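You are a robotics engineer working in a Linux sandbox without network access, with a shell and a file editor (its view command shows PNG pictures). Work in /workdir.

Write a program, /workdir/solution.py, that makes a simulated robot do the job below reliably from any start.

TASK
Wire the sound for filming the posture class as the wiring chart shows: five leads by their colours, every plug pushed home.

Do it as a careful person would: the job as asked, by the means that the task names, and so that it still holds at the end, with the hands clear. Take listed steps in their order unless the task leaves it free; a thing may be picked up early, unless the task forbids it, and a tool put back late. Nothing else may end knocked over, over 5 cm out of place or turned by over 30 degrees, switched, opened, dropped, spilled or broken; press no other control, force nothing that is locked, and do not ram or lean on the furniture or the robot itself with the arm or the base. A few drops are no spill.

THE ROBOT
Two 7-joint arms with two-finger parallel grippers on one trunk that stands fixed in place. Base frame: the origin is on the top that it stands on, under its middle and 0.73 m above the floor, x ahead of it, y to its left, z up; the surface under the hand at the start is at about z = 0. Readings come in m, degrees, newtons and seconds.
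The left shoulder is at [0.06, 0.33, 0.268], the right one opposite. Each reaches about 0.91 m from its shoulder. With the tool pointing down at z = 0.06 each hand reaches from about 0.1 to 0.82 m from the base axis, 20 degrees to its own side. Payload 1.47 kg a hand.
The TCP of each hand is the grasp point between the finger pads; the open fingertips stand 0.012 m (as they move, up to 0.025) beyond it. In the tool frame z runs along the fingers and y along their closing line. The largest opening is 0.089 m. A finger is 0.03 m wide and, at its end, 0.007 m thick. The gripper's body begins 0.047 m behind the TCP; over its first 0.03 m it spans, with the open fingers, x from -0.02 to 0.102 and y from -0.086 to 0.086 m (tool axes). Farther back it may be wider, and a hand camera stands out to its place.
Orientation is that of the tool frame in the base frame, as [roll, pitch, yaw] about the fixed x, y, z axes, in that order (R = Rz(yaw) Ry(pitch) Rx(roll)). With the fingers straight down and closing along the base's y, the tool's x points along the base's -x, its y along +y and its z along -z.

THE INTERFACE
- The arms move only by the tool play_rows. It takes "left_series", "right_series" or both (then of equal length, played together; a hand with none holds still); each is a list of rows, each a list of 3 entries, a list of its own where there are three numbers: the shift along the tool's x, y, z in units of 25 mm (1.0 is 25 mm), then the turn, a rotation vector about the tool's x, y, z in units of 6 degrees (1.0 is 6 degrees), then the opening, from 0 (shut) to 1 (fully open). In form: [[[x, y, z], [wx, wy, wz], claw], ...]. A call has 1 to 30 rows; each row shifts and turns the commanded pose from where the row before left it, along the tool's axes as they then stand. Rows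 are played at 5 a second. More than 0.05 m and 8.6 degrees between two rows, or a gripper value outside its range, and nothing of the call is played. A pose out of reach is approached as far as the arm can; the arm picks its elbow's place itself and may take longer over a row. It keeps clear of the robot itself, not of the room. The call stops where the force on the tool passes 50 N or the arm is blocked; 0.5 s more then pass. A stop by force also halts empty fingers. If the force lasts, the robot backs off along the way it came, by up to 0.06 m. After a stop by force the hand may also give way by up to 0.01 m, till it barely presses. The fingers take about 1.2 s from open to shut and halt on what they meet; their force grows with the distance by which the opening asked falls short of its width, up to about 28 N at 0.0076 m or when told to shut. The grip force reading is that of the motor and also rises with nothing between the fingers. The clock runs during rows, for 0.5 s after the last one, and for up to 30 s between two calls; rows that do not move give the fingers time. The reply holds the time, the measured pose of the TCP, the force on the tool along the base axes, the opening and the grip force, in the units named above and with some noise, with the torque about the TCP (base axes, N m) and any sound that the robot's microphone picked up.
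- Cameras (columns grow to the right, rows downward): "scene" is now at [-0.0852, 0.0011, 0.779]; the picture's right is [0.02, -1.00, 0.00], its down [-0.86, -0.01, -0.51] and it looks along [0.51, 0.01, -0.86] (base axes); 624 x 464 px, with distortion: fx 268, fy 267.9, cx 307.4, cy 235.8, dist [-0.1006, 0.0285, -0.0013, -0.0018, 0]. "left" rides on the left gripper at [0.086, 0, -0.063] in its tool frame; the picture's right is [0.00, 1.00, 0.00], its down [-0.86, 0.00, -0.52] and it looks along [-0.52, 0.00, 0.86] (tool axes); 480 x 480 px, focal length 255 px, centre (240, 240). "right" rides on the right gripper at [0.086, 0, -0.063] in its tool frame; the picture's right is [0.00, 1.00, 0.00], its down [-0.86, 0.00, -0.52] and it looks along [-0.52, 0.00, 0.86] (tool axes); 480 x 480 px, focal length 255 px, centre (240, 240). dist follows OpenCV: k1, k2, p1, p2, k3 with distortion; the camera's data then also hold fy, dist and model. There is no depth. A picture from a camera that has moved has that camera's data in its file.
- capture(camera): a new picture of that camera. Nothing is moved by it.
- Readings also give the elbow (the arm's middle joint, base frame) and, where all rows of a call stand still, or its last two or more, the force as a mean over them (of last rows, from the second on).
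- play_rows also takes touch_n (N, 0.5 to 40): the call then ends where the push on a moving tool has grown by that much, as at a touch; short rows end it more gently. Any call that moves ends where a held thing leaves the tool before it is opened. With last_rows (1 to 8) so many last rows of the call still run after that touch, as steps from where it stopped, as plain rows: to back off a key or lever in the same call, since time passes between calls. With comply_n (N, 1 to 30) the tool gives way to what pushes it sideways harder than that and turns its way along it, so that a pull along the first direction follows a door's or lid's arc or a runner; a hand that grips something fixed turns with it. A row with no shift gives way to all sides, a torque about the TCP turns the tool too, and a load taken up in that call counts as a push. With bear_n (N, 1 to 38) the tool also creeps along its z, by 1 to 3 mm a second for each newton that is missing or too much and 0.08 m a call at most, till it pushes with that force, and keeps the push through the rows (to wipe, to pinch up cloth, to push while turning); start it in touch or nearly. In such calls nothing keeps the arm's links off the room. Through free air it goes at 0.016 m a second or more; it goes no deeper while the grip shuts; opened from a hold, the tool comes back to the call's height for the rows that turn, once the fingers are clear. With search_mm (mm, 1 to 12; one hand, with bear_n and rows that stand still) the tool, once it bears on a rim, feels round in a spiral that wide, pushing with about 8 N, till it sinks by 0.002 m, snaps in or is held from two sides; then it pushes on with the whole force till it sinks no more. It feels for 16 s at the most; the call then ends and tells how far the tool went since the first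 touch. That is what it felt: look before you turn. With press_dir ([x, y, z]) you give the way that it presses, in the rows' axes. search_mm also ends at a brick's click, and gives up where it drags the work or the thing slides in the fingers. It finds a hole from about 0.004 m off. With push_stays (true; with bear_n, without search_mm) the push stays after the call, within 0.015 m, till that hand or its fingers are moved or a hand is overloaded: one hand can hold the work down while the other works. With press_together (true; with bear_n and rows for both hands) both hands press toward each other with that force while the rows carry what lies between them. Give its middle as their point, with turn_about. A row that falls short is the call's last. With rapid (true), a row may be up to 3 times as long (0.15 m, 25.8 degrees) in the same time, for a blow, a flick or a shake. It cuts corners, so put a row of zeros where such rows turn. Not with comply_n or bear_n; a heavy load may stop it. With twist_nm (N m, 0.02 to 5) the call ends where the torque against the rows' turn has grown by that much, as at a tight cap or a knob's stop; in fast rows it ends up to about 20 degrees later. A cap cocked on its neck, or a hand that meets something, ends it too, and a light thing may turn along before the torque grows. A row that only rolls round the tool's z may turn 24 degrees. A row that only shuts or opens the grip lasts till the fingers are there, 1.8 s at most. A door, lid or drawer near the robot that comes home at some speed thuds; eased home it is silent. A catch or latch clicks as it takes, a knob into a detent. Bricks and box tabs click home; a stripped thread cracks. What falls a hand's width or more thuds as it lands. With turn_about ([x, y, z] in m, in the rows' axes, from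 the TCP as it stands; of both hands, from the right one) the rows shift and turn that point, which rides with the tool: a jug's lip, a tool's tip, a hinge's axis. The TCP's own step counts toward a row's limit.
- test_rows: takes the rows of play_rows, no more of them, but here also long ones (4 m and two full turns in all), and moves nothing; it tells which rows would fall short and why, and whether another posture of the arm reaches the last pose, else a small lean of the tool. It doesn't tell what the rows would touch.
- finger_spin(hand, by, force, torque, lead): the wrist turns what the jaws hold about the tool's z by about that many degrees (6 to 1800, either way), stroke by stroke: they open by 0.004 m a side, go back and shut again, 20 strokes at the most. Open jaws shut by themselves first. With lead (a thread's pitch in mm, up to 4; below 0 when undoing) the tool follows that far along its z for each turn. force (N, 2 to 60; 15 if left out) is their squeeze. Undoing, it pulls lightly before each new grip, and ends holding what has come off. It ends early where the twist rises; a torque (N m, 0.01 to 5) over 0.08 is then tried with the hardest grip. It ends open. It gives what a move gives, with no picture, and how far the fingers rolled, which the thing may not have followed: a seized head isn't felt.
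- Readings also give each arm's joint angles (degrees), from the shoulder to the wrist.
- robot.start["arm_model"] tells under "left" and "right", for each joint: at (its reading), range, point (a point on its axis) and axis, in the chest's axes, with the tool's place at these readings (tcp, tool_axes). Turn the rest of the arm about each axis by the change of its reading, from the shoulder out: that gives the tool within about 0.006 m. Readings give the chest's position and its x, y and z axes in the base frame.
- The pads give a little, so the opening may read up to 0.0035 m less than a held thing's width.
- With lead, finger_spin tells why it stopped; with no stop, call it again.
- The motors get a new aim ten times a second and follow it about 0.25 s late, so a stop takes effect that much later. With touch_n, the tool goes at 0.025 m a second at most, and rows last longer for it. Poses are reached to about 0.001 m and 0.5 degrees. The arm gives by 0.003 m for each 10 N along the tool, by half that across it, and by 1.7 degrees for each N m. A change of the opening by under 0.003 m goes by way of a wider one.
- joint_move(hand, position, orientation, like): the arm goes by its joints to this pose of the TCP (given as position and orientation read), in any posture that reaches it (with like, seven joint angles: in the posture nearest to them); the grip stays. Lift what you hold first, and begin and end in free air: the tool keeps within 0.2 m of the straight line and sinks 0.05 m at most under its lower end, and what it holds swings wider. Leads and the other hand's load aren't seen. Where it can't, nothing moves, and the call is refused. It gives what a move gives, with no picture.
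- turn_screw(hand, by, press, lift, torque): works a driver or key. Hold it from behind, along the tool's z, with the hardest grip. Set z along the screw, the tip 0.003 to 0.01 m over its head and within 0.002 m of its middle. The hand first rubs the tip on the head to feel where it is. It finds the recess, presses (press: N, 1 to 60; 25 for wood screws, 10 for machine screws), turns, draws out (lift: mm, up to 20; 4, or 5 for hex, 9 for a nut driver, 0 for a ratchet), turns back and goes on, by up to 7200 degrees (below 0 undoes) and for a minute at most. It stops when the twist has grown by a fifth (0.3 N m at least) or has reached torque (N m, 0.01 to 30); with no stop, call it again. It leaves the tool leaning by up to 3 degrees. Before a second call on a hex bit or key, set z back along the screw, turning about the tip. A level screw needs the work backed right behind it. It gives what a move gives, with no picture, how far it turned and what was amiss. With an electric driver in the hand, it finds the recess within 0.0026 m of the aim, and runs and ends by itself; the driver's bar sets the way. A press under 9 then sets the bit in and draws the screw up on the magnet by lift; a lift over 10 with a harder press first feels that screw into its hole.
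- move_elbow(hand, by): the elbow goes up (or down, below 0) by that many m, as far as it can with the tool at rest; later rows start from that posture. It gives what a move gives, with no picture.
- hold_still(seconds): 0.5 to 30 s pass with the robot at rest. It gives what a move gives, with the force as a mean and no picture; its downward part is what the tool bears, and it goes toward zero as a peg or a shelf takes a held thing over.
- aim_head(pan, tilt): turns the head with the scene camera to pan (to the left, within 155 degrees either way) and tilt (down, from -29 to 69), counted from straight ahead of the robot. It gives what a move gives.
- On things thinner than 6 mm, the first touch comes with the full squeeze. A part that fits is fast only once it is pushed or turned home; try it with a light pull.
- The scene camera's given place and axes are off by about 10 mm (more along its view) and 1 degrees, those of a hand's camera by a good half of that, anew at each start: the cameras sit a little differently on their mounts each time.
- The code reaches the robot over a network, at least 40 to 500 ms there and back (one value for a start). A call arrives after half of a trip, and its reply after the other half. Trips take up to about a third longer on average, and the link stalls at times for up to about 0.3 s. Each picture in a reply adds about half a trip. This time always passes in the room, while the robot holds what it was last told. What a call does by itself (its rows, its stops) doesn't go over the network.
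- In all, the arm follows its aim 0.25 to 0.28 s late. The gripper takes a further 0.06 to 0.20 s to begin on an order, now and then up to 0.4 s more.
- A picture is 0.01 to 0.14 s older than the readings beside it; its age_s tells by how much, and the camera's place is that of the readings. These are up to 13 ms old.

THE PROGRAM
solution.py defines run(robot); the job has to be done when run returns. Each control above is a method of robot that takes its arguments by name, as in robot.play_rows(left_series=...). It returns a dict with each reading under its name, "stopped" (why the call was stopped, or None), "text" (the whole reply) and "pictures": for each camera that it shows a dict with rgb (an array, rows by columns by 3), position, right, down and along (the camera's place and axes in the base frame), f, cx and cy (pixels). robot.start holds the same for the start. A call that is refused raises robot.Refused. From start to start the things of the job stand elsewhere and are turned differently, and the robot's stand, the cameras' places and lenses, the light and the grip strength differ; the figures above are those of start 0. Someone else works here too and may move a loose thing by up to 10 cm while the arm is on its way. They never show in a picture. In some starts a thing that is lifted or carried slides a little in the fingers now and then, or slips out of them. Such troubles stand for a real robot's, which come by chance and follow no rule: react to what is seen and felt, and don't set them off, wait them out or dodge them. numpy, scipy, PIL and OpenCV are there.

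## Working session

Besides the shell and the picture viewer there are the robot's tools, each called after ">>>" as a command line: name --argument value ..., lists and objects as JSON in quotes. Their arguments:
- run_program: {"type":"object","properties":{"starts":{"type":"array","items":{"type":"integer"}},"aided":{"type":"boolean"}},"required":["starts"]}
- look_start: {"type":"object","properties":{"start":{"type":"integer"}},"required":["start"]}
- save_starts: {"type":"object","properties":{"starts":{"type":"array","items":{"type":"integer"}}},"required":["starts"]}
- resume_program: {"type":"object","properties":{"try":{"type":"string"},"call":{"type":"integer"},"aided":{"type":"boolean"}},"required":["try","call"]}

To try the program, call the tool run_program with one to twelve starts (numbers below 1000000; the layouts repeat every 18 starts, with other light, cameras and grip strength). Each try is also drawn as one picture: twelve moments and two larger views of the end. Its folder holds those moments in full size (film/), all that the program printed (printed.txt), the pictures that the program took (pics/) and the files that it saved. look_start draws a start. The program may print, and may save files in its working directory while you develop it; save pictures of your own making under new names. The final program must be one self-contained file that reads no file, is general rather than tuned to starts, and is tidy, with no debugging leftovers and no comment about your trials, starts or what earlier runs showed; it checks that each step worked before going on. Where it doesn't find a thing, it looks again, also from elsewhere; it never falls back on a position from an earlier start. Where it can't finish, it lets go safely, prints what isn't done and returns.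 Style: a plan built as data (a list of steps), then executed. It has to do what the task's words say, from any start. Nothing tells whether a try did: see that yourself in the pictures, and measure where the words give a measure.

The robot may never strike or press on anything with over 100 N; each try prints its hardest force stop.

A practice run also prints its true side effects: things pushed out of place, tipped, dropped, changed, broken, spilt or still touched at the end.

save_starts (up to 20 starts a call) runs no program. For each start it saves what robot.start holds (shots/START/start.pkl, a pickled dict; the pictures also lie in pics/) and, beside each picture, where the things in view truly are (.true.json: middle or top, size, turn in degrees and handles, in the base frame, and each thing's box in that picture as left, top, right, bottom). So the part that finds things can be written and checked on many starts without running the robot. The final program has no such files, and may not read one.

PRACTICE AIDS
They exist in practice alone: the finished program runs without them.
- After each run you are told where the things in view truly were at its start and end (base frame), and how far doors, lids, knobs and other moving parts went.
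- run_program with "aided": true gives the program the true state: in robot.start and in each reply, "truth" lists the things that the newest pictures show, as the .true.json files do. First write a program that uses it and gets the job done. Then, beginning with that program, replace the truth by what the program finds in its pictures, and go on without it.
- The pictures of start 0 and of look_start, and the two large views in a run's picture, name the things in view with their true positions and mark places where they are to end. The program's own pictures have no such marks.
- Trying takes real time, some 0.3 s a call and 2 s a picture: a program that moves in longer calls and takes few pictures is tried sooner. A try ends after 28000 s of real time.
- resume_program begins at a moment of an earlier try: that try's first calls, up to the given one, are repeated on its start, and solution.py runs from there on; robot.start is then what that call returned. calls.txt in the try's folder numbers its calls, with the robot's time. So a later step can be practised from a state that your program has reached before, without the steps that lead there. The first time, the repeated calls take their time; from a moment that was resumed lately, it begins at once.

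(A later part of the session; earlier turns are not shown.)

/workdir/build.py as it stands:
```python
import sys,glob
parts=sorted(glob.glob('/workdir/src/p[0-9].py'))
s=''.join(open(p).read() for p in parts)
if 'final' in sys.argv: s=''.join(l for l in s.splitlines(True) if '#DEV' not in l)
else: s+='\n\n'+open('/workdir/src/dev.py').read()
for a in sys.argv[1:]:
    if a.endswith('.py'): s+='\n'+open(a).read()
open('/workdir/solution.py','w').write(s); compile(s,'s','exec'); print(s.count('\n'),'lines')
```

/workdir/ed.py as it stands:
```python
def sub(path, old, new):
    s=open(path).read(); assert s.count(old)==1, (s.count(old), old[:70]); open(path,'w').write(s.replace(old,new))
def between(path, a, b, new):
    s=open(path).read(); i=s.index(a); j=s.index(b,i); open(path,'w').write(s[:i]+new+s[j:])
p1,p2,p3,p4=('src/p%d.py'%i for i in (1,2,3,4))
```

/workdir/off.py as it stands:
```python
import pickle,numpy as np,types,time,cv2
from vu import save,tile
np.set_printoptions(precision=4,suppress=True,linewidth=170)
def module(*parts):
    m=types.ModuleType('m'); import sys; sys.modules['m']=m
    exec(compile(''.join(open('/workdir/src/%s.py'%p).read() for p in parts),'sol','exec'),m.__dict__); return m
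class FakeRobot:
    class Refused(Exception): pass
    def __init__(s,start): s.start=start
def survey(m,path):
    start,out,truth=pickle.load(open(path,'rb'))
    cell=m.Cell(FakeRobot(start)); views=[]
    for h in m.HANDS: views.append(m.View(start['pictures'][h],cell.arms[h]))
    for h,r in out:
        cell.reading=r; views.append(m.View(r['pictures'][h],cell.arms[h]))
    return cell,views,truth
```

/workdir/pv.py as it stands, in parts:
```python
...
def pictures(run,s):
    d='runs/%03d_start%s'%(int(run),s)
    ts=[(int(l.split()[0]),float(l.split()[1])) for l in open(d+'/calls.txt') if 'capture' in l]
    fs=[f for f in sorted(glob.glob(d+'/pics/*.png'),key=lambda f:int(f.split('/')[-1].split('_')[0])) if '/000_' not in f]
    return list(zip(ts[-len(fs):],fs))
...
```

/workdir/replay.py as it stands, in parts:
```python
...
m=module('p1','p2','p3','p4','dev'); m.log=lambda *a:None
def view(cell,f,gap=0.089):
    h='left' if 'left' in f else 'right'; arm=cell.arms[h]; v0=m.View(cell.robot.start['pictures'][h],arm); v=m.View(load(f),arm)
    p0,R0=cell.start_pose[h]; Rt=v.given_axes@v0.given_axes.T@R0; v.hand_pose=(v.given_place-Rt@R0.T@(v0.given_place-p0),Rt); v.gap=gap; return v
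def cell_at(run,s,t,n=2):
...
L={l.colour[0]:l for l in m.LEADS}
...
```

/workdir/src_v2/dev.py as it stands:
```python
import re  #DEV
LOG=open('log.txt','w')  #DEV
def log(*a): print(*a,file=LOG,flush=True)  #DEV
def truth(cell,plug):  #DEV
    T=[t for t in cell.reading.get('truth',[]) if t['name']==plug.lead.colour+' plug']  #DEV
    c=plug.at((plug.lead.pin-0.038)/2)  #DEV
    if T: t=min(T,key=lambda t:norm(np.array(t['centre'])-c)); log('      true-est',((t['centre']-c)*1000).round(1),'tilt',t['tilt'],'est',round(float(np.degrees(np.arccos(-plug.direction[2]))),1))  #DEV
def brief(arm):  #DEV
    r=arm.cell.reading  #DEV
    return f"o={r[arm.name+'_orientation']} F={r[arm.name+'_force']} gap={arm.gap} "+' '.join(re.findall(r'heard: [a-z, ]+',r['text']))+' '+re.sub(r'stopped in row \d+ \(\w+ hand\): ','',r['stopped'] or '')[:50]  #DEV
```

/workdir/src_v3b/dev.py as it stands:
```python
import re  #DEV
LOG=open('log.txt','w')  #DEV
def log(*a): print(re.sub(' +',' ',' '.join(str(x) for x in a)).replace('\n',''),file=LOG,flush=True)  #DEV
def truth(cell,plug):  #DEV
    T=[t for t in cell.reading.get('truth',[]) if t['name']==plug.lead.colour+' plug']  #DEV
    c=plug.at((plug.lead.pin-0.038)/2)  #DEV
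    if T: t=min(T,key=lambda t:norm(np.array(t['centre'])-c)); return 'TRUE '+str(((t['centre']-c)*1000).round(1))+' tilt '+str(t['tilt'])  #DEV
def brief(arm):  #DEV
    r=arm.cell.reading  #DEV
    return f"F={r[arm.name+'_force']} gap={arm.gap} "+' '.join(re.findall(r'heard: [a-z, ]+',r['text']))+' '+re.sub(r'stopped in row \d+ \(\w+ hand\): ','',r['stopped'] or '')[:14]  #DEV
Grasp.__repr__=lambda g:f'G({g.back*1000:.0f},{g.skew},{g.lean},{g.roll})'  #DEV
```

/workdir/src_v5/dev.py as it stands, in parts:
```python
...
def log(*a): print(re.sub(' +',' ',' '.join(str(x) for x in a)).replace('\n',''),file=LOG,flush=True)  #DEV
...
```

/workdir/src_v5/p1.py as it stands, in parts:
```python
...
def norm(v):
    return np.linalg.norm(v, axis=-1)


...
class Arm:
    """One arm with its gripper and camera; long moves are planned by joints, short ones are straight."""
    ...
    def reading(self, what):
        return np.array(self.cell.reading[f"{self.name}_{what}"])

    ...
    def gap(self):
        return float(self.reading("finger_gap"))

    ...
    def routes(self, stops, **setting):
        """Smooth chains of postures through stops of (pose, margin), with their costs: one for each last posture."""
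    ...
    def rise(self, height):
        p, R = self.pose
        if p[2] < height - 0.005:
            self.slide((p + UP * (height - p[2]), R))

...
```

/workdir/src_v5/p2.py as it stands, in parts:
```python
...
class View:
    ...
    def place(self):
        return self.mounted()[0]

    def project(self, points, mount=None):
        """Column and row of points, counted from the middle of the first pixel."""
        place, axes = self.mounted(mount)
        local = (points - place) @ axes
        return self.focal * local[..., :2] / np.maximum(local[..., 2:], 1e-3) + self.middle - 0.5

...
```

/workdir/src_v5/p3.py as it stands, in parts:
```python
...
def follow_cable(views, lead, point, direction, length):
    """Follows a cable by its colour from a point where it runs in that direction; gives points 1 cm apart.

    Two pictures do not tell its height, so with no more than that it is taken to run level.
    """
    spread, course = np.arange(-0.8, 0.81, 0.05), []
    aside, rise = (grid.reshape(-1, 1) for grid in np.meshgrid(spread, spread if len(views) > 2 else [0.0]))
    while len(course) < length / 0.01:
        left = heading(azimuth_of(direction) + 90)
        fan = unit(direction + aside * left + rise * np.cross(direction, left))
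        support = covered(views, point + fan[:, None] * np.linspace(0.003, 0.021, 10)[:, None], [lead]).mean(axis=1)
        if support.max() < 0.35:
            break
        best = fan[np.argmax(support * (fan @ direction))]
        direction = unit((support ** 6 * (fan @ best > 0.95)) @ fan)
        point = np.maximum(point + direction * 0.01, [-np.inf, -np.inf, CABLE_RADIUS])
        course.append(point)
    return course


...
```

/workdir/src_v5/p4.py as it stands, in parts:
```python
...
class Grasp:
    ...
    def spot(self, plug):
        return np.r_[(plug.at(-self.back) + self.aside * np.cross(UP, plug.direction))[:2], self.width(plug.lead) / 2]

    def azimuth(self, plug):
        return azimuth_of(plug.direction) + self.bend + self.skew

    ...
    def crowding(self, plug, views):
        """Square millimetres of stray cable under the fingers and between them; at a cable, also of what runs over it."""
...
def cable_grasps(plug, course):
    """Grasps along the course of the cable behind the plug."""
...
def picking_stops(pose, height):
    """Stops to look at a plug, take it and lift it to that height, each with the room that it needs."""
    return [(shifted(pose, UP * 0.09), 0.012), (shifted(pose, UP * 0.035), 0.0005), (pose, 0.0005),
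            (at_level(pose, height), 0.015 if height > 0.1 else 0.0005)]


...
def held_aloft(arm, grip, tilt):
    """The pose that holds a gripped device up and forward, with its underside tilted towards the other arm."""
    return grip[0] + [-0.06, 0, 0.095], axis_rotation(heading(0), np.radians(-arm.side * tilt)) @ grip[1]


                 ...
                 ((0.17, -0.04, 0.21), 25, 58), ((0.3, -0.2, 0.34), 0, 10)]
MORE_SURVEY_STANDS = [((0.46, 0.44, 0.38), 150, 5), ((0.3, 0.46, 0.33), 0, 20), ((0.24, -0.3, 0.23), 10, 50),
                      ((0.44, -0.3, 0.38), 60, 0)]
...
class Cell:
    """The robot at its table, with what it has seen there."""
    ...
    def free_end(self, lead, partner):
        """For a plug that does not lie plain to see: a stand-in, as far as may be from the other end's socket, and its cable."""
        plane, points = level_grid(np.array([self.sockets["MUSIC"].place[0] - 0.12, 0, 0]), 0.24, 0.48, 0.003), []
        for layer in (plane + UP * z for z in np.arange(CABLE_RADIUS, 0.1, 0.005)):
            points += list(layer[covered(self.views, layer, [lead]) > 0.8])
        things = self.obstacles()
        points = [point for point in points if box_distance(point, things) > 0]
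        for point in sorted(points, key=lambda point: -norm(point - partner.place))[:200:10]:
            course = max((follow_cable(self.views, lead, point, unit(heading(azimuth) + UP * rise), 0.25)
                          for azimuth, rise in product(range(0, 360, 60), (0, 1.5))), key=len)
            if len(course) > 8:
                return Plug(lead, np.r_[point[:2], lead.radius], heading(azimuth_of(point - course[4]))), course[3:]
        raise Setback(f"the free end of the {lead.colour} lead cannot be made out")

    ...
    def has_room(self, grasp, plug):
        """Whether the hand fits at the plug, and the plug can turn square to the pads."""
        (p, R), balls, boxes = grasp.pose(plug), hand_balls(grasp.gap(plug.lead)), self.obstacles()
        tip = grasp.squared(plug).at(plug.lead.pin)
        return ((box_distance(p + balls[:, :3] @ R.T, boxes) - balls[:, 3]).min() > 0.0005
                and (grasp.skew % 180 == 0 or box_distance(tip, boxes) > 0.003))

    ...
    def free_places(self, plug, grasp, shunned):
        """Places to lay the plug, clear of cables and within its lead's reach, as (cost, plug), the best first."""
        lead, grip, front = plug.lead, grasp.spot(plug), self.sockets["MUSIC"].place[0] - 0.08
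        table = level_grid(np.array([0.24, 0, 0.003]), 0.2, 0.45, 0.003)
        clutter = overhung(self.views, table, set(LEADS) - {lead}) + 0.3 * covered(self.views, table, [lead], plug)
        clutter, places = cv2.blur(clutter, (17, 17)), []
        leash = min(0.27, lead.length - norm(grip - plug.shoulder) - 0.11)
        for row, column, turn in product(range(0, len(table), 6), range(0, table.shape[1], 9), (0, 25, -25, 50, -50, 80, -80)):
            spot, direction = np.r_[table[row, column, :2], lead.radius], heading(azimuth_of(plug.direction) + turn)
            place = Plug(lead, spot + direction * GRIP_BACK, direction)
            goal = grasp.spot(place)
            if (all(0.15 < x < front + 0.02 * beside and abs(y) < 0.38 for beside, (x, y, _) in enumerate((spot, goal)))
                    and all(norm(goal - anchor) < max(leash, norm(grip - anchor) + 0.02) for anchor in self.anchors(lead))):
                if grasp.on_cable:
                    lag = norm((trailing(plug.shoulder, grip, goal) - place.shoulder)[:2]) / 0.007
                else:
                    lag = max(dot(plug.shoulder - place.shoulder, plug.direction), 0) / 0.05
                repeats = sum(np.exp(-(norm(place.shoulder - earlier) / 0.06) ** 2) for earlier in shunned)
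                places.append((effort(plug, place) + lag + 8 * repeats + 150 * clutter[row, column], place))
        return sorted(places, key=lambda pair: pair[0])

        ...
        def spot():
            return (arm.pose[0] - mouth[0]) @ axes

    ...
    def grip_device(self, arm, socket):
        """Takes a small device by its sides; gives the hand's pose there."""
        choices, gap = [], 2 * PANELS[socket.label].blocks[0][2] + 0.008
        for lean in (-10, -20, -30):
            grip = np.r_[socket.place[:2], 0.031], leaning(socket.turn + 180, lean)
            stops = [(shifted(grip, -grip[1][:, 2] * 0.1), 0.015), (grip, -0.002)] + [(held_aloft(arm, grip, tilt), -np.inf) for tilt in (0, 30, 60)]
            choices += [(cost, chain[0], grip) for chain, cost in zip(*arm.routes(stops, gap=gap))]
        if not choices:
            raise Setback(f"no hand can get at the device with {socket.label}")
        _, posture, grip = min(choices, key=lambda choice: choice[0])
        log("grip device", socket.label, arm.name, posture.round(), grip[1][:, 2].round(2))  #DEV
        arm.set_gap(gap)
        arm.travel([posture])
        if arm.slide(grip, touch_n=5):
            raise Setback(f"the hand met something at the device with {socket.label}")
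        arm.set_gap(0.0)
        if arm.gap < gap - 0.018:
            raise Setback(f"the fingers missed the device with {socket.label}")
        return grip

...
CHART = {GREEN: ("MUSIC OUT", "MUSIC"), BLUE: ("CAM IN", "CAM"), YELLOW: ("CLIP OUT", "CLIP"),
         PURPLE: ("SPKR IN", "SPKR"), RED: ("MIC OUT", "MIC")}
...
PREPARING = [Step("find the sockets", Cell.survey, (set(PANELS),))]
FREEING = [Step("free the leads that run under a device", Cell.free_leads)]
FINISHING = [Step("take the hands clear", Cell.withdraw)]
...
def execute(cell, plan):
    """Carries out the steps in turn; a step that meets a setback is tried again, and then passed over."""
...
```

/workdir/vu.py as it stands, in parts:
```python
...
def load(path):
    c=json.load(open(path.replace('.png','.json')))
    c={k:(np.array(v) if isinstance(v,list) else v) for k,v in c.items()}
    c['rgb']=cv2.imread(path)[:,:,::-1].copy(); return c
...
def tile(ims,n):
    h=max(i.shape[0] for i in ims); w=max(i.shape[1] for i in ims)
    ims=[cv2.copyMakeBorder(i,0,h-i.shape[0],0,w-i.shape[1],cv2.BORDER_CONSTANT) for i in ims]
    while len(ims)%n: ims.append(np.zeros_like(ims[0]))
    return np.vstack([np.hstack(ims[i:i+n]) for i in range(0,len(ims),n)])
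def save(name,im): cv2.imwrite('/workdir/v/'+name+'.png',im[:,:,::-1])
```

```bash
cd /workdir && cat > e1.py <<'E'
from ed import *
sub(p4,"grip[0] + [-0.06, 0, 0.095]","grip[0] + [-0.05, 0, 0.13]")
sub(p4,"for lean in (-10, -20, -30):","for lean in (-3, -6, -10, -15, -20):")
sub(p4,"((0.24, -0.3, 0.23), 10, 50)","((0.24, -0.17, 0.24), -5, 50)")
sub(p4,'''grasp.spot(plug), self.sockets["MUSIC"].place[0] - 0.08
''','''grasp.spot(plug), self.sockets["MUSIC"].place[0] - (0.11 if grasp.on_cable else 0.08)
''')
E
python3 e1.py; grep -n "^==\|SETBACK" runs/023_start7/log.txt | tail -12 | cut -c1-120;  grep -n "^==\|SETBACK" runs/023_start10/log.txt | tail -22 | cut -c1-120; grep -n "^==\|SETBACK" runs/023_start16/log.txt | tail -22 | cut -c1-120
```

```text
298:== purple SPKR t 1348.8
301:SETBACK plug the purple lead into SPKR the purple plug is not where it was seen
302:== purple SPKR t 1410.4
305:SETBACK plug the purple lead into SPKR the purple plug is not where it was seen
307:== purple SPKR t 1471.1
310:SETBACK plug the purple lead into SPKR the purple plug is not where it was seen
311:== purple SPKR t 1518.2
314:SETBACK plug the purple lead into SPKR the purple plug is not where it was seen
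316:== purple SPKR t 1576.7
319:SETBACK plug the purple lead into SPKR the purple plug is not where it was seen
320:== purple SPKR t 1625.5
323:SETBACK plug the purple lead into SPKR the purple plug is not where it was seen
16:== green MUSIC OUT t 94.0
37:== green MUSIC t 167.2
66:== blue CAM IN t 285.7
70:== blue CAM IN t 332.4
87:== blue CAM t 394.8
93:== blue CAM t 441.1
128:== yellow CLIP OUT t 626.3
132:== yellow CLIP OUT t 679.5
152:== yellow CLIP t 753.5
171:== purple SPKR IN t 827.6
206:== purple SPKR t 1011.5
213:== purple SPKR t 1065.8
235:== red MIC OUT t 1141.7
261:== red MIC t 1226.2
273:== red MIC t 1327.8
46:== green MUSIC t 335.3
56:== green MUSIC t 391.4
61:SETBACK plug the green lead into MUSIC the hand met something over the green plug
62:== green MUSIC t 422.0
67:SETBACK plug the green lead into MUSIC the hand met something over the green plug
68:== blue CAM IN t 456.7
78:== blue CAM IN t 576.6
95:== blue CAM t 654.4
113:== yellow CLIP OUT t 739.4
138:== yellow CLIP t 850.0
141:SETBACK plug the yellow lead into CLIP no hand can get at the yellow plug
142:== yellow CLIP t 882.5
145:SETBACK plug the yellow lead into CLIP no hand can get at the yellow plug
146:== purple SPKR IN t 913.9
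163:== purple SPKR IN t 1088.5
191:== purple SPKR t 1246.0
225:== red MIC OUT t 1423.3
231:SETBACK plug the red lead into MIC OUT the right arm has no clear way
233:== red MIC OUT t 1470.5
267:== red MIC t 1628.0
295:== green MUSIC t 1795.7
314:SETBACK plug the green lead into MUSIC the green lead is caught on something
```

```bash
cd /workdir && grep "^==" runs/023_start7/log.txt | tail -8 | tr '\n' ' '; timeout 500 python3 t28.py "((7,1348.8,1520,'p','SPKR'),(16,850,913,'y','CLIP'))" 2>&1 | tail -20 | cut -c1-260
```

```text
== purple SPKR t 1257.3 == purple SPKR t 1301.5 == purple SPKR t 1348.8 == purple SPKR t 1410.4 == purple SPKR t 1471.1 == purple SPKR t 1518.2 == purple SPKR t 1576.7 == purple SPKR t 1625.5 7 1348.8 35
  end [0.331 0.033 0.008] 83.36506005120746 22 [ 0.326 -0.007  0.006] [ 0.388 -0.201  0.022] 4.4
  plugs [(array([0.336, 0.043, 0.008]), 22)]
  move left G(76,180,0,0)C z1 [ 0.33  -0.034  0.002] 4.47566801429592 [0.336 0.043 0.008] 80.0
  rest [([0.301, -0.284], 80, [0.295, -0.361]), ([0.283, -0.284], 80, [0.277, -0.361]), ([0.301, -0.257], 80, [0.295, -0.334])] 425 6.1s
   Stop()
  move left G(68,180,0,0)C z1 [ 0.33  -0.036  0.002] 4.359538160017558 [0.331 0.033 0.008] 83.36506005120746
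  rest [([0.3, -0.284], 83, [0.299, -0.353]), ([0.3, -0.311], 83, [0.299, -0.38]), ([0.282, -0.311], 83, [0.281, -0.38])] 425 5.5s
   Stop()
16 850 6
  end [ 0.371 -0.138  0.006] -136.5596686758137 22 [ 0.396 -0.113  0.067] [ 0.411 -0.115  0.002] 1.7
  plugs [(array([ 0.334, -0.118,  0.006]), 0), (array([ 0.351, -0.123,  0.006]), 22)]
   Setback("no hand can get at the yellow lead's end")
   Setback("no hand can get at the yellow lead's end")
```

```bash
cd /workdir && cat > t32.py <<'E'
from replay import *
s,t,t1,c,lab=16,850,913,'y','CLIP'
cell=cell_at(23,s,t); P=pictures(23,s); lead=L[c]; PA=[cell.sockets[l] for l in m.CHART[lead] if l!=lab][0]
sel=[(tt,f) for (cc,tt),f in P if t+.3<tt<t1 and load(f)['position'][2]>.2]
print([(tt,load(f)['position']) for tt,f in sel])
V=cell.views=[view(cell,f) for tt,f in sel]
pp,course=cell.free_end(lead,PA); print(np.round(course,3))
for g in m.cable_grasps(pp,course):
    pose=g.pose(pp); r=cell.has_room(g,pp)
    print(g,g.spot(pp).round(3),round(g.azimuth(pp)),r,r and round(g.crowding(pp,V)),r and [len(a.routes(m.picking_stops(pose,pose[0][2]+.04),gap=g.gap(lead),other_at=m.Arm.PARKED)[0]) for a in cell.arms.values()]) if r else None
ims=[]
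for v in V[:6]:
    im=v.rgb.copy()
    for p in course: cv2.circle(im,tuple(v.project(p).round().astype(int)),1,(255,0,0),-1)
    ims.append(im)
save('a',tile(ims,3))
E
python3 t32.py 2>&1 | tail -60 | cut -c1-300
```

```text
[(859.4, array([0.2489, 0.2112, 0.3805])), (864.5, array([ 0.251 , -0.2093,  0.3793])), (880.0, array([ 0.3621, -0.1215,  0.2252])), (890.8, array([0.2493, 0.2106, 0.3802])), (896.4, array([ 0.2502, -0.2109,  0.3799])), (911.4, array([ 0.3608, -0.1226,  0.2253]))]
[[ 0.396 -0.113  0.067]
 [ 0.4   -0.111  0.058]
 [ 0.401 -0.113  0.048]
 [ 0.402 -0.116  0.038]
 [ 0.403 -0.118  0.029]
 [ 0.403 -0.12   0.019]
 [ 0.403 -0.121  0.009]
 [ 0.403 -0.12   0.002]
 [ 0.404 -0.12   0.002]
 [ 0.406 -0.118  0.002]
 [ 0.408 -0.117  0.002]
 [ 0.409 -0.116  0.002]
 [ 0.411 -0.115  0.002]
 [ 0.412 -0.114  0.002]
 [ 0.413 -0.113  0.002]
 [ 0.413 -0.113  0.002]
 [ 0.413 -0.113  0.002]
 [ 0.413 -0.113  0.002]
 [ 0.412 -0.114  0.002]
 [ 0.412 -0.114  0.002]
 [ 0.411 -0.115  0.002]
 [ 0.411 -0.115  0.002]]
```

View /workdir/v/a.png

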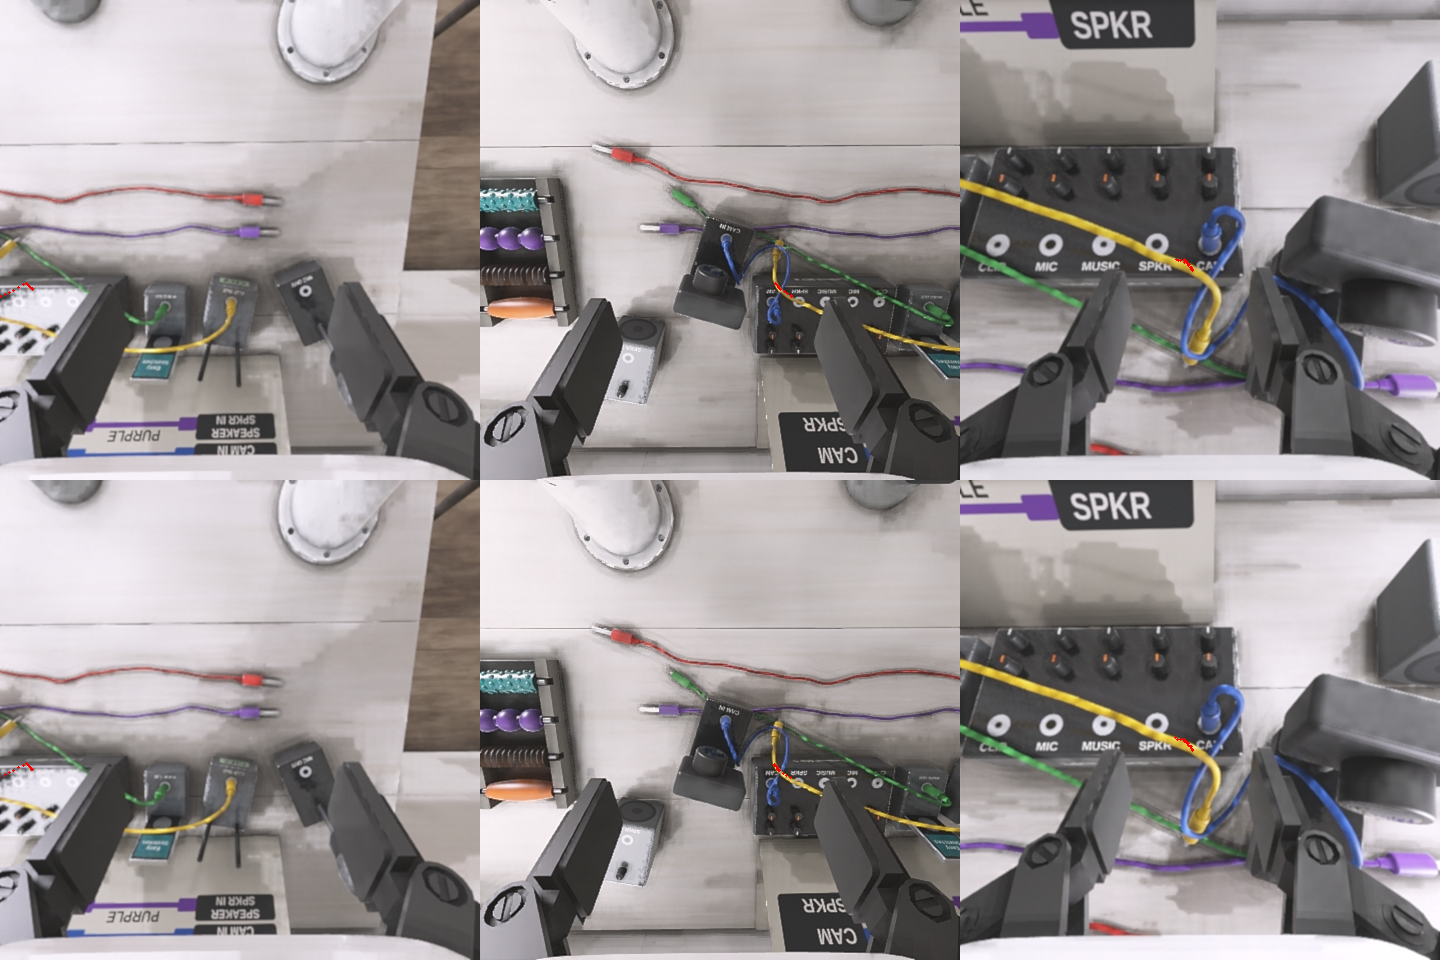

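```bash
cd /workdir && cat > e1.py <<'E'
from ed import *
sub(p3,'''        if support.max() < 0.35:
            break
''','''        if support.max() < 0.35 or point[2] + 0.01 * direction[2] < -0.005:
            break
''')
sub(p4,'''for azimuth, rise in product(range(0, 360, 60), (0, 1.5))), key=len)''','''for azimuth, rise in product(range(0, 360, 60), (0, 1.5))),
                         key=lambda course: norm(([point] + course)[-1] - point))''')
E
grep -n "support.max() < 0.35" src/p?.py; cat ed.py
```

```text
src/p3.py:165:        if support.max() < 0.35:
def sub(path, old, new):
    s=open(path).read(); assert s.count(old)==1, (s.count(old), old[:70]); open(path,'w').write(s.replace(old,new))
def between(path, a, b, new):
    s=open(path).read(); i=s.index(a); j=s.index(b,i); open(path,'w').write(s[:i]+new+s[j:])
p1,p2,p3,p4=('src/p%d.py'%i for i in (1,2,3,4))
```

```bash
cd /workdir && python3 e1.py && python3 t32.py 2>&1 | tail -50 | cut -c1-200; cat > src/x_a.py <<'E'
def run(robot):
    cell = Cell(robot)
    for arm in cell.arms.values():
        arm.rise(0.28)
    execute(cell, PREPARING)
    execute(cell, FREEING)
    log('==', 'end', 't', cell.reading['time'])
    execute(cell, FINISHING)
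E
python3 build.py src/x_a.py
```

```text
G(72,180,30,0)C z154 [ 0.392 -0.069  0.002] 69 True 6 [25, 52]
G(72,180,30,0)C z160 [ 0.392 -0.069  0.002] 69 True 7 [25, 52]
G(88,0,0,0)C z143 [ 0.4   -0.054  0.002] -122 True 2 [32, 32]
G(88,0,0,0)C z150 [ 0.4   -0.054  0.002] -122 True 2 [32, 32]
G(88,0,30,0)C z143 [ 0.4   -0.054  0.002] -122 True 2 [34, 30]
G(88,0,30,0)C z150 [ 0.4   -0.054  0.002] -122 True 2 [34, 30]
G(88,180,0,0)C z143 [ 0.4   -0.054  0.002] 58 True 2 [32, 17]
G(88,180,0,0)C z150 [ 0.4   -0.054  0.002] 58 True 3 [32, 18]
G(88,180,30,0)C z143 [ 0.4   -0.054  0.002] 58 True 2 [25, 50]
G(88,180,30,0)C z150 [ 0.4   -0.054  0.002] 58 True 3 [26, 50]
G(104,0,0,0)C z131 [ 0.407 -0.041  0.002] -115 True 2 [32, 33]
G(104,0,0,0)C z137 [ 0.407 -0.041  0.002] -115 True 2 [32, 33]
G(104,0,30,0)C z131 [ 0.407 -0.041  0.002] -115 True 2 [37, 26]
G(104,0,30,0)C z137 [ 0.407 -0.041  0.002] -115 True 2 [35, 26]
G(104,180,0,0)C z131 [ 0.407 -0.041  0.002] 65 True 2 [32, 25]
G(104,180,0,0)C z137 [ 0.407 -0.041  0.002] 65 True 2 [32, 25]
G(104,180,30,0)C z131 [ 0.407 -0.041  0.002] 65 True 2 [27, 28]
G(104,180,30,0)C z137 [ 0.407 -0.041  0.002] 65 True 2 [27, 30]
G(119,0,0,0)C z118 [ 0.415 -0.027  0.002] -124 True 2 [33, 30]
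G(119,0,0,0)C z125 [ 0.415 -0.027  0.002] -124 True 1 [33, 30]
G(119,0,30,0)C z118 [ 0.415 -0.027  0.002] -124 True 2 [36, 26]
G(119,0,30,0)C z125 [ 0.415 -0.027  0.002] -124 True 1 [36, 26]
G(119,180,0,0)C z118 [ 0.415 -0.027  0.002] 56 True 2 [33, 38]
G(119,180,0,0)C z125 [ 0.415 -0.027  0.002] 56 True 1 [33, 41]
G(119,180,30,0)C z118 [ 0.415 -0.027  0.002] 56 True 2 [23, 25]
G(119,180,30,0)C z125 [ 0.415 -0.027  0.002] 56 True 1 [22, 52]
G(133,0,0,0)C z104 [ 0.423 -0.015  0.002] -124 True 2 [36, 30]
G(133,0,0,0)C z111 [ 0.423 -0.015  0.002] -124 True 2 [34, 31]
G(133,0,30,0)C z104 [ 0.423 -0.015  0.002] -124 True 2 [36, 23]
G(133,0,30,0)C z111 [ 0.423 -0.015  0.002] -124 True 2 [36, 23]
G(133,180,0,0)C z104 [ 0.423 -0.015  0.002] 56 True 2 [36, 38]
G(133,180,0,0)C z111 [ 0.423 -0.015  0.002] 56 True 2 [34, 39]
G(133,180,30,0)C z104 [ 0.423 -0.015  0.002] 56 True 2 [20, 17]
G(133,180,30,0)C z111 [ 0.423 -0.015  0.002] 56 True 2 [23, 20]
G(147,0,0,0)C z90 [ 0.431 -0.004  0.002] -126 True 4 [35, 27]
G(147,0,0,0)C z97 [ 0.431 -0.004  0.002] -126 True 4 [35, 28]
G(147,0,30,0)C z90 [ 0.431 -0.004  0.002] -126 True 4 [41, 24]
G(147,0,30,0)C z97 [ 0.431 -0.004  0.002] -126 True 4 [42, 24]
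G(147,180,0,0)C z90 [ 0.431 -0.004  0.002] 54 True 4 [35, 35]
G(147,180,0,0)C z97 [ 0.431 -0.004  0.002] 54 True 4 [35, 36]
G(147,180,30,0)C z90 [ 0.431 -0.004  0.002] 54 True 4 [23, 40]
G(147,180,30,0)C z97 [ 0.431 -0.004  0.002] 54 True 4 [23, 40]
G(161,0,0,0)C z76 [0.439 0.008 0.002] -127 True 5 [35, 28]
G(161,0,0,0)C z83 [0.439 0.008 0.002] -127 True 5 [35, 28]
G(161,0,30,0)C z76 [0.439 0.008 0.002] -127 True 5 [43, 29]
G(161,0,30,0)C z83 [0.439 0.008 0.002] -127 True 5 [43, 30]
G(161,180,0,0)C z76 [0.439 0.008 0.002] 53 True 5 [35, 36]
G(161,180,0,0)C z83 [0.439 0.008 0.002] 53 True 5 [35, 36]
G(161,180,30,0)C z76 [0.439 0.008 0.002] 53 True 5 [23, 32]
G(161,180,30,0)C z83 [0.439 0.008 0.002] 53 True 5 [23, 42]
1875 lines
```

```bash
cd /workdir && cat > e1.py <<'E'
from ed import *
sub(p4,"norm(([point] + course)[-1] - point))","norm((([point] + course)[-1] - point)[:2]))")
E
python3 e1.py && python3 t32.py 2>&1 | head -24 | tail -23 | cut -c1-200 | tr '\n' ' '; python3 build.py src/x_a.py
```

```text
[[ 0.382 -0.117  0.114]  [ 0.383 -0.11   0.122]  [ 0.385 -0.104  0.13 ]  [ 0.386 -0.098  0.137]  [ 0.387 -0.092  0.145]  [ 0.388 -0.085  0.152]  [ 0.389 -0.078  0.16 ]  [ 0.392 -0.069  0.162]  [ 0.396 -0.061  0.158]  [ 0.4   -0.054  0.151]  [ 0.403 -0.048  0.144]  [ 0.407 -0.041  0.139]  [ 0.41  -0.033  0.133]  [ 0.415 -0.027  0.126]  [ 0.419 -0.021  0.119]  [ 0.423 -0.015  0.112]  [ 0.427 -0.009  0.105]  [ 0.431 -0.004  0.098]  [ 0.435  0.002  0.091]  [ 0.439  0.008  0.084]  [ 0.444  0.013  0.077]  [ 0.448  0.019  0.07 ]] G(43,0,0,0)C z129 [ 0.386 -0.098  0.002] -101 True 0 [29, 32] 1875 lines
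```

>>> run_program --starts '[24,34]' --aided true

```text
start 24: the program ran to its end; ended at 325 s after 190 calls; force stops 0; side effects: none; picture: runs/032_start24/film.png
truly, at the start (base frame, m): red lead middle [0.238, -0.01, 0.003]; red plug middle [0.237, 0.292, 0.007], turned 1.0 degrees; red plug middle [0.237, -0.312, 0.007], turned 179.0 degrees; yellow lead middle [0.14, -0.069, 0.003]; yellow plug middle [0.109, 0.168, 0.006], turned 23.0 degrees; yellow plug middle [0.171, -0.306, 0.006], turned 15.0 degrees; green lead middle [0.3, -0.099, 0.004]; green plug middle [0.3, 0.125, 0.006], turned -8.0 degrees; green plug middle [0.31, -0.322, 0.006], turned 179.0 degrees; blue lead middle [0.203, -0.08, 0.003]; blue plug middle [0.204, 0.134, 0.006], turned 178.0 degrees; blue plug middle [0.204, -0.294, 0.006], turned 3.0 degrees; purple lead middle [0.327, 0.048, 0.004]; purple plug middle [0.385, 0.308, 0.008], turned -61.0 degrees; purple plug middle [0.274, -0.213, 0.008], turned 0.0 degrees; video camera middle [0.396, -0.235, 0.058], turned -90.0 degrees
truly, at the end (base frame, m): red lead middle [0.238, -0.01, 0.003]; red plug middle [0.238, 0.292, 0.008], turned 158.0 degrees; red plug middle [0.238, -0.312, 0.008], turned 172.0 degrees; yellow lead middle [0.14, -0.069, 0.003]; yellow plug middle [0.109, 0.168, 0.006], turned 23.0 degrees; yellow plug middle [0.171, -0.306, 0.006], turned 15.0 degrees; green lead middle [0.249, -0.06, 0.005]; green plug middle [0.282, 0.136, 0.006], turned 140.0 degrees; green plug middle [0.308, -0.271, 0.006], turned 10.0 degrees; blue lead middle [0.203, -0.08, 0.003]; blue plug middle [0.204, 0.134, 0.006], turned 178.0 degrees; blue plug middle [0.204, -0.294, 0.006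], turned 3.0 degrees; purple lead middle [0.291, 0.076, 0.006]; purple plug middle [0.338, 0.163, 0.007], turned 2.0 degrees; purple plug middle [0.264, -0.159, 0.008], turned 13.0 degrees; barrel roller middle [0.22, -0.635, 0.026], turned -180.0 degrees

start 34: the program ran to its end; ended at 427 s after 202 calls; force stops 2, the hardest at 67 N; side effects: sd camera tipped; picture: runs/032_start34/film.png
truly, at the start (base frame, m): red lead middle [0.243, -0.057, 0.003]; red plug middle [0.277, 0.243, 0.007], turned -5.0 degrees; red plug middle [0.206, -0.357, 0.007], turned 172.0 degrees; yellow lead middle [0.2, 0.076, 0.003]; yellow plug middle [0.186, 0.314, 0.006], turned 5.0 degrees; yellow plug middle [0.214, -0.162, 0.006], turned -165.0 degrees; green lead middle [0.377, -0.092, 0.003]; green plug middle [0.357, 0.131, 0.006], turned 6.0 degrees; green plug middle [0.396, -0.315, 0.007], turned -139.0 degrees; blue lead middle [0.223, -0.111, 0.004]; blue plug middle [0.35, -0.054, 0.006], turned 57.0 degrees; blue plug middle [0.161, -0.303, 0.006], turned -12.0 degrees; purple lead middle [0.32, -0.028, 0.003]; purple plug middle [0.326, 0.239, 0.007], turned 178.0 degrees; purple plug middle [0.316, -0.295, 0.007], turned 0.0 degrees; video camera middle [0.435, -0.225, 0.059], turned -86.0 degrees
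truly, at the end (base frame, m): red lead middle [0.243, -0.057, 0.003]; red plug middle [0.278, 0.243, 0.008], turned -3.0 degrees; red plug middle [0.206, -0.357, 0.007], turned 172.0 degrees; yellow lead middle [0.2, 0.076, 0.003]; yellow plug middle [0.186, 0.314, 0.006], turned 5.0 degrees; yellow plug middle [0.214, -0.162, 0.006], turned -164.0 degrees; green lead middle [0.312, 0.02, 0.015]; green plug middle [0.239, 0.217, 0.006], turned 30.0 degrees; green plug middle [0.286, -0.053, 0.01], turned 143.0 degrees; blue lead middle [0.223, -0.111, 0.004]; blue plug middle [0.354, -0.05, 0.006], turned 61.0 degrees; blue plug middle [0.161, -0.303, 0.006], turned -12.0 degrees; purple lead middle [0.32, -0.028, 0.003]; purple plug middle [0.324, 0.239, 0.008], turned 168.0 degrees; purple plug middle [0.315, -0.295, 0.008], turned 2.0 degrees; barrel roller middle [0.27, -0.636, 0.026], turned 180.0 degrees
Setback in the step 'free the leads that run under a device': a lead still runs under a device.
Setback in the step 'free the leads that run under a device': the green lead is caught on something.
```

```bash
cd /workdir; for s in 24 34; do echo "--- $s"; grep -v "^merits" runs/032_start$s/log.txt | cut -c1-230; done; grep -n -i "stop" runs/032_start34/calls.txt | cut -c1-200 | head -20
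```

```text
--- 24
stand (0.33, 0.25, 0.34)
survey {}
move [ 0.276 -0.218 0.008] -90 right G(14,0,25,0) None 2.4 [ 44. -20. 1. 156. -19. 64. 146.]
close 0.95 0.006 [-3. 1. -0.] TRUE [0.7 0.1 0.5] tilt 90
then G(14,0,25,0) None 2.8 7
close 0.95 0.007 [-0. 0. -0.] TRUE [0.8 0. 0.5] tilt 90
shut 0.0148 [ 0. -1.6 -0.8] TRUE [-0.2 0. 0.5] tilt 90
grip device CLIP OUT left [ 98. -64. -69. 151. -62. 76. -109.] [ 0.05 -0. -1. ]
MOVED clip microphone receiver t 112.9 total [-2. 0. 25.] 0.0
MOVED clip microphone receiver t 118.1 total [-49. 0. 130.] 0.0
tug 0 4 True [ 49. 113. -0.] F=[0.1, 3.0, 0.0] gap=0.0148 the force on t F=[-0.1, -1.4, -4.7] gap=0.0702 the force on t [ 0.06 0. -1. ]
MOVED clip microphone receiver t 123.7 total [-50. 19. 119.] 0.0
tug 50 8 True [ 45. 106. 1.] F=[0.4, 2.7, 0.5] gap=0.0148 the force on t F=[-0.2, -3.6, -5.3] gap=0.0702 the force on t [ 0.05 -0.76 -0.64]
tug 65 10 True [ 48. 109. 3.] F=[0.6, 3.8, 1.4] gap=0.0148 the force on t F=[-0.8, -3.7, -4.4] gap=0.0702 the force on t [ 0.04 -0.9 -0.44]
MOVED clip microphone receiver t 135.9 total [-55. 13. 113.] -1.0
tug 65 14 True [ 45. 105. 6.] F=[0.6, 4.2, 0.3] gap=0.0148 the force on t F=[-0.9, -3.6, -5.8] gap=0.0702 the force on t [ 0.04 -0.9 -0.43]
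MOVED clip microphone receiver t 138.7 total [-49. 26. 108.] -1.0
MOVED clip microphone receiver t 140.8 total [-52. 18. 108.] -2.0
tug 80 14 True [ 49. 110. 8.] F=[0.4, 3.4, 1.1] gap=0.0148 the force on t F=[-0.2, -3.4, -5.0] gap=0.0702 the force on t [ 0.04 -0.98 -0.19]
MOVED clip microphone receiver t 146.0 total [-50. 0. 129.] 0.0
MOVED clip microphone receiver t 151.5 total [ 0. 2. 19.] 0.0
put back [-0. 1. 14.] F=[0.0, -0.8, -2.5] gap=0.0702 the force on t
MOVED clip microphone receiver t 154.7 total [2. 2. 5.] -1.0
lay [ 0.259 -0.139 0.008] -96
stand (0.38, 0.04, 0.31)
stand (0.38, 0.04, 0.31)
stand (0.33, 0.25, 0.34)
stand (0.38, 0.04, 0.31)
stand (0.38, 0.04, 0.31)
survey {'CAM IN': array([-0., 0., 0.]), 'SPKR IN': array([-0., 0., 0.]), 'MIC': array([-0., 1., -1.]), 'MUSIC': array([-0., 1., -1.]), 'MUSIC OUT': array([-1., -0., 0.]), 'MIC OUT': array([-0., -0., -0.]), 'CLIP': array([ 0., 1., 
== end t 316.8
--- 34
stand (0.33, 0.25, 0.34)
survey {}
move [0.36 0.143 0.006] 90 left G(14,0,50,0) None 1.4 [ 77. 22. -26. 116. -21. 84. 149.]
close 0.92 0.01 [-4. -1. -0.] TRUE [-0.1 0.7 0. ] tilt 90
then G(22,0,25,0) None 2.3 20
close 0.95 0.009 [ 0. 0. -0.] TRUE [-0.4 0.4 0. ] tilt 90
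shut 0.0113 [ 1.2 -1.6 0.1] TRUE [0.6 1.4 0. ] tilt 90
grip device CAM IN right [ 85. -54. -66. 155. -63. 62. -121.] [ 0.17 0.02 -0.98]
MOVED video camera t 133.0 total [11. 2. 20.] 1.0
MOVED video camera t 138.6 total [-41. 1. 121.] 1.0
tug 0 4 True [ 48. -122. 5.] F=[-0.6, -4.4, 1.0] gap=0.0113 the force on t F=[0.9, 3.4, -10.2] gap=0.07 the force on t [ 0.18 0.03 -0.98]
MOVED video camera t 145.6 total [-41. -14. 117.] 4.0
tug 50 8 True [ 48. -119. 8.] F=[-0.2, -2.6, 1.1] gap=0.0113 the force on t F=[0.0, 2.6, -10.5] gap=0.07 the force on t [ 0.18 0.76 -0.62]
tug 65 10 True [ 46. -121. 11.] F=[-0.8, -3.1, 1.0] gap=0.0113 the force on t F=[0.4, 3.7, -10.5] gap=0.07 the force on t [ 0.17 0.89 -0.41]
MOVED video camera t 160.8 total [-41. -8. 108.] 6.0
tug 65 14 True [ 44. -115. 11.] F=[-0.2, -0.9, 1.2] gap=0.0121 the force on t F=[1.0, 1.5, -8.3] gap=0.07 the force on t [ 0.17 0.89 -0.41]
MOVED video camera t 165.4 total [-39. -14. 109.] 20.0
MOVED video camera t 168.1 total [-42. -5. 108.] 19.0
tug 80 14 True [ 43. -117. 14.] F=[-0.1, -4.4, 0.4] gap=0.0116 the force on t F=[0.1, 3.7, -10.2] gap=0.07 the force on t [ 0.17 0.97 -0.18]
MOVED video camera t 174.3 total [-38. 2. 116.] 1.0
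MOVED video camera t 180.5 total [9. 1. 9.] 1.0
THUD 182.0
put back [-1. 0. 27.] F=[2.7, 1.7, -2.4] gap=0.07 heard: thud the force on t
MOVED video camera t 184.3 total [-6. 0. 0.] 2.0
lay [0.295 0.094 0.006] 94
stand (0.33, 0.25, 0.34)
survey {'CLIP OUT': array([ 0., -0., 0.]), 'SPKR': array([ 4., -1., -0.]), 'CLIP': array([ 0., -1., -0.]), 'MUSIC': array([ 3., -1., 0.]), 'MUSIC OUT': array([0., 0., 0.]), 'MIC': array([ 2., -1., -0.]), 'CAM': array([ 5., -1., -0
SETBACK free the leads that run under a device a lead still runs under a device
move [0.271 0.113 0.006] 130 left G(22,180,0,0) None 2.2 [ 46. -18. 0. 155. 0. 42. -4.]
close 0.95 0.011 [ 0. -2. -0.] TRUE [1. 0.5 0. ] tilt 90
then G(33,180,0,0) None 2.8 4
close 0.96 0.007 [ 0. 0. -0.] TRUE [1.1 0.5 0. ] tilt 90
shut 0.0113 [-0.7 -0.7 0.3] TRUE [-0.9 -0.5 0. ] tilt 90
grip device CAM IN right [ 84. -54. -65. 156. -63. 62. -121.] [ 0.17 0.02 -0.98]
MOVED video camera t 329.7 total [-3. 1. 26.] 1.0
MOVED video camera t 335.3 total [-56. 1. 126.] 1.0
tug 0 4 True [ 42. -100. 0.] F=[0.7, -2.8, -0.5] gap=0.0113 the force on t F=[-0.8, 2.6, -9.3] gap=0.0701 the force on t [ 0.18 0.02 -0.98]
MOVED video camera t 342.8 total [-54. -21. 120.] 4.0
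tug 50 8 True [ 41. -97. 2.] F=[0.3, -2.7, 0.7] gap=0.0113 the force on t F=[-0.2, 3.3, -9.0] gap=0.0701 the force on t [ 0.17 0.76 -0.63]
THUD 351.7
tug 65 10 True [ 43. -99. 3.] F=[2.1, -3.8, -0.1] gap=0.0117 heard: thud the force on t F=[-1.2, 0.2, 0.0] gap=0.0598 heard: thud the force on t [ 0.17 0.86 -0.48]
MOVED video camera t 361.9 total [-41. 67. -18.] -112.0
tug 65 14 False [ 4. -5. 1.] F=[3.2, -9.5, -1.3] gap=0.0117 F=[0.2, 0.9, 0.4] gap=0.0 [ 0.17 0.9 -0.41]
MOVED video camera t 371.9 total [-43. 67. -18.] -126.0
MOVED video camera t 373.6 total [-44. 67. -17.] -114.0
put back [-1. -3. 35.] F=[-0.1, -4.3, 3.4] gap=0.0 the force on t
MOVED video camera t 375.7 total [-44. 67. -17.] -122.0
MOVED video camera t 377.7 total [-45. 67. -18.] -137.0
lay [0.211 0.224 0.006] 128
SETBACK free the leads that run under a device the green lead is caught on something
lay [0.211 0.224 0.006] 128
recover: no place
== end t 413.8
```

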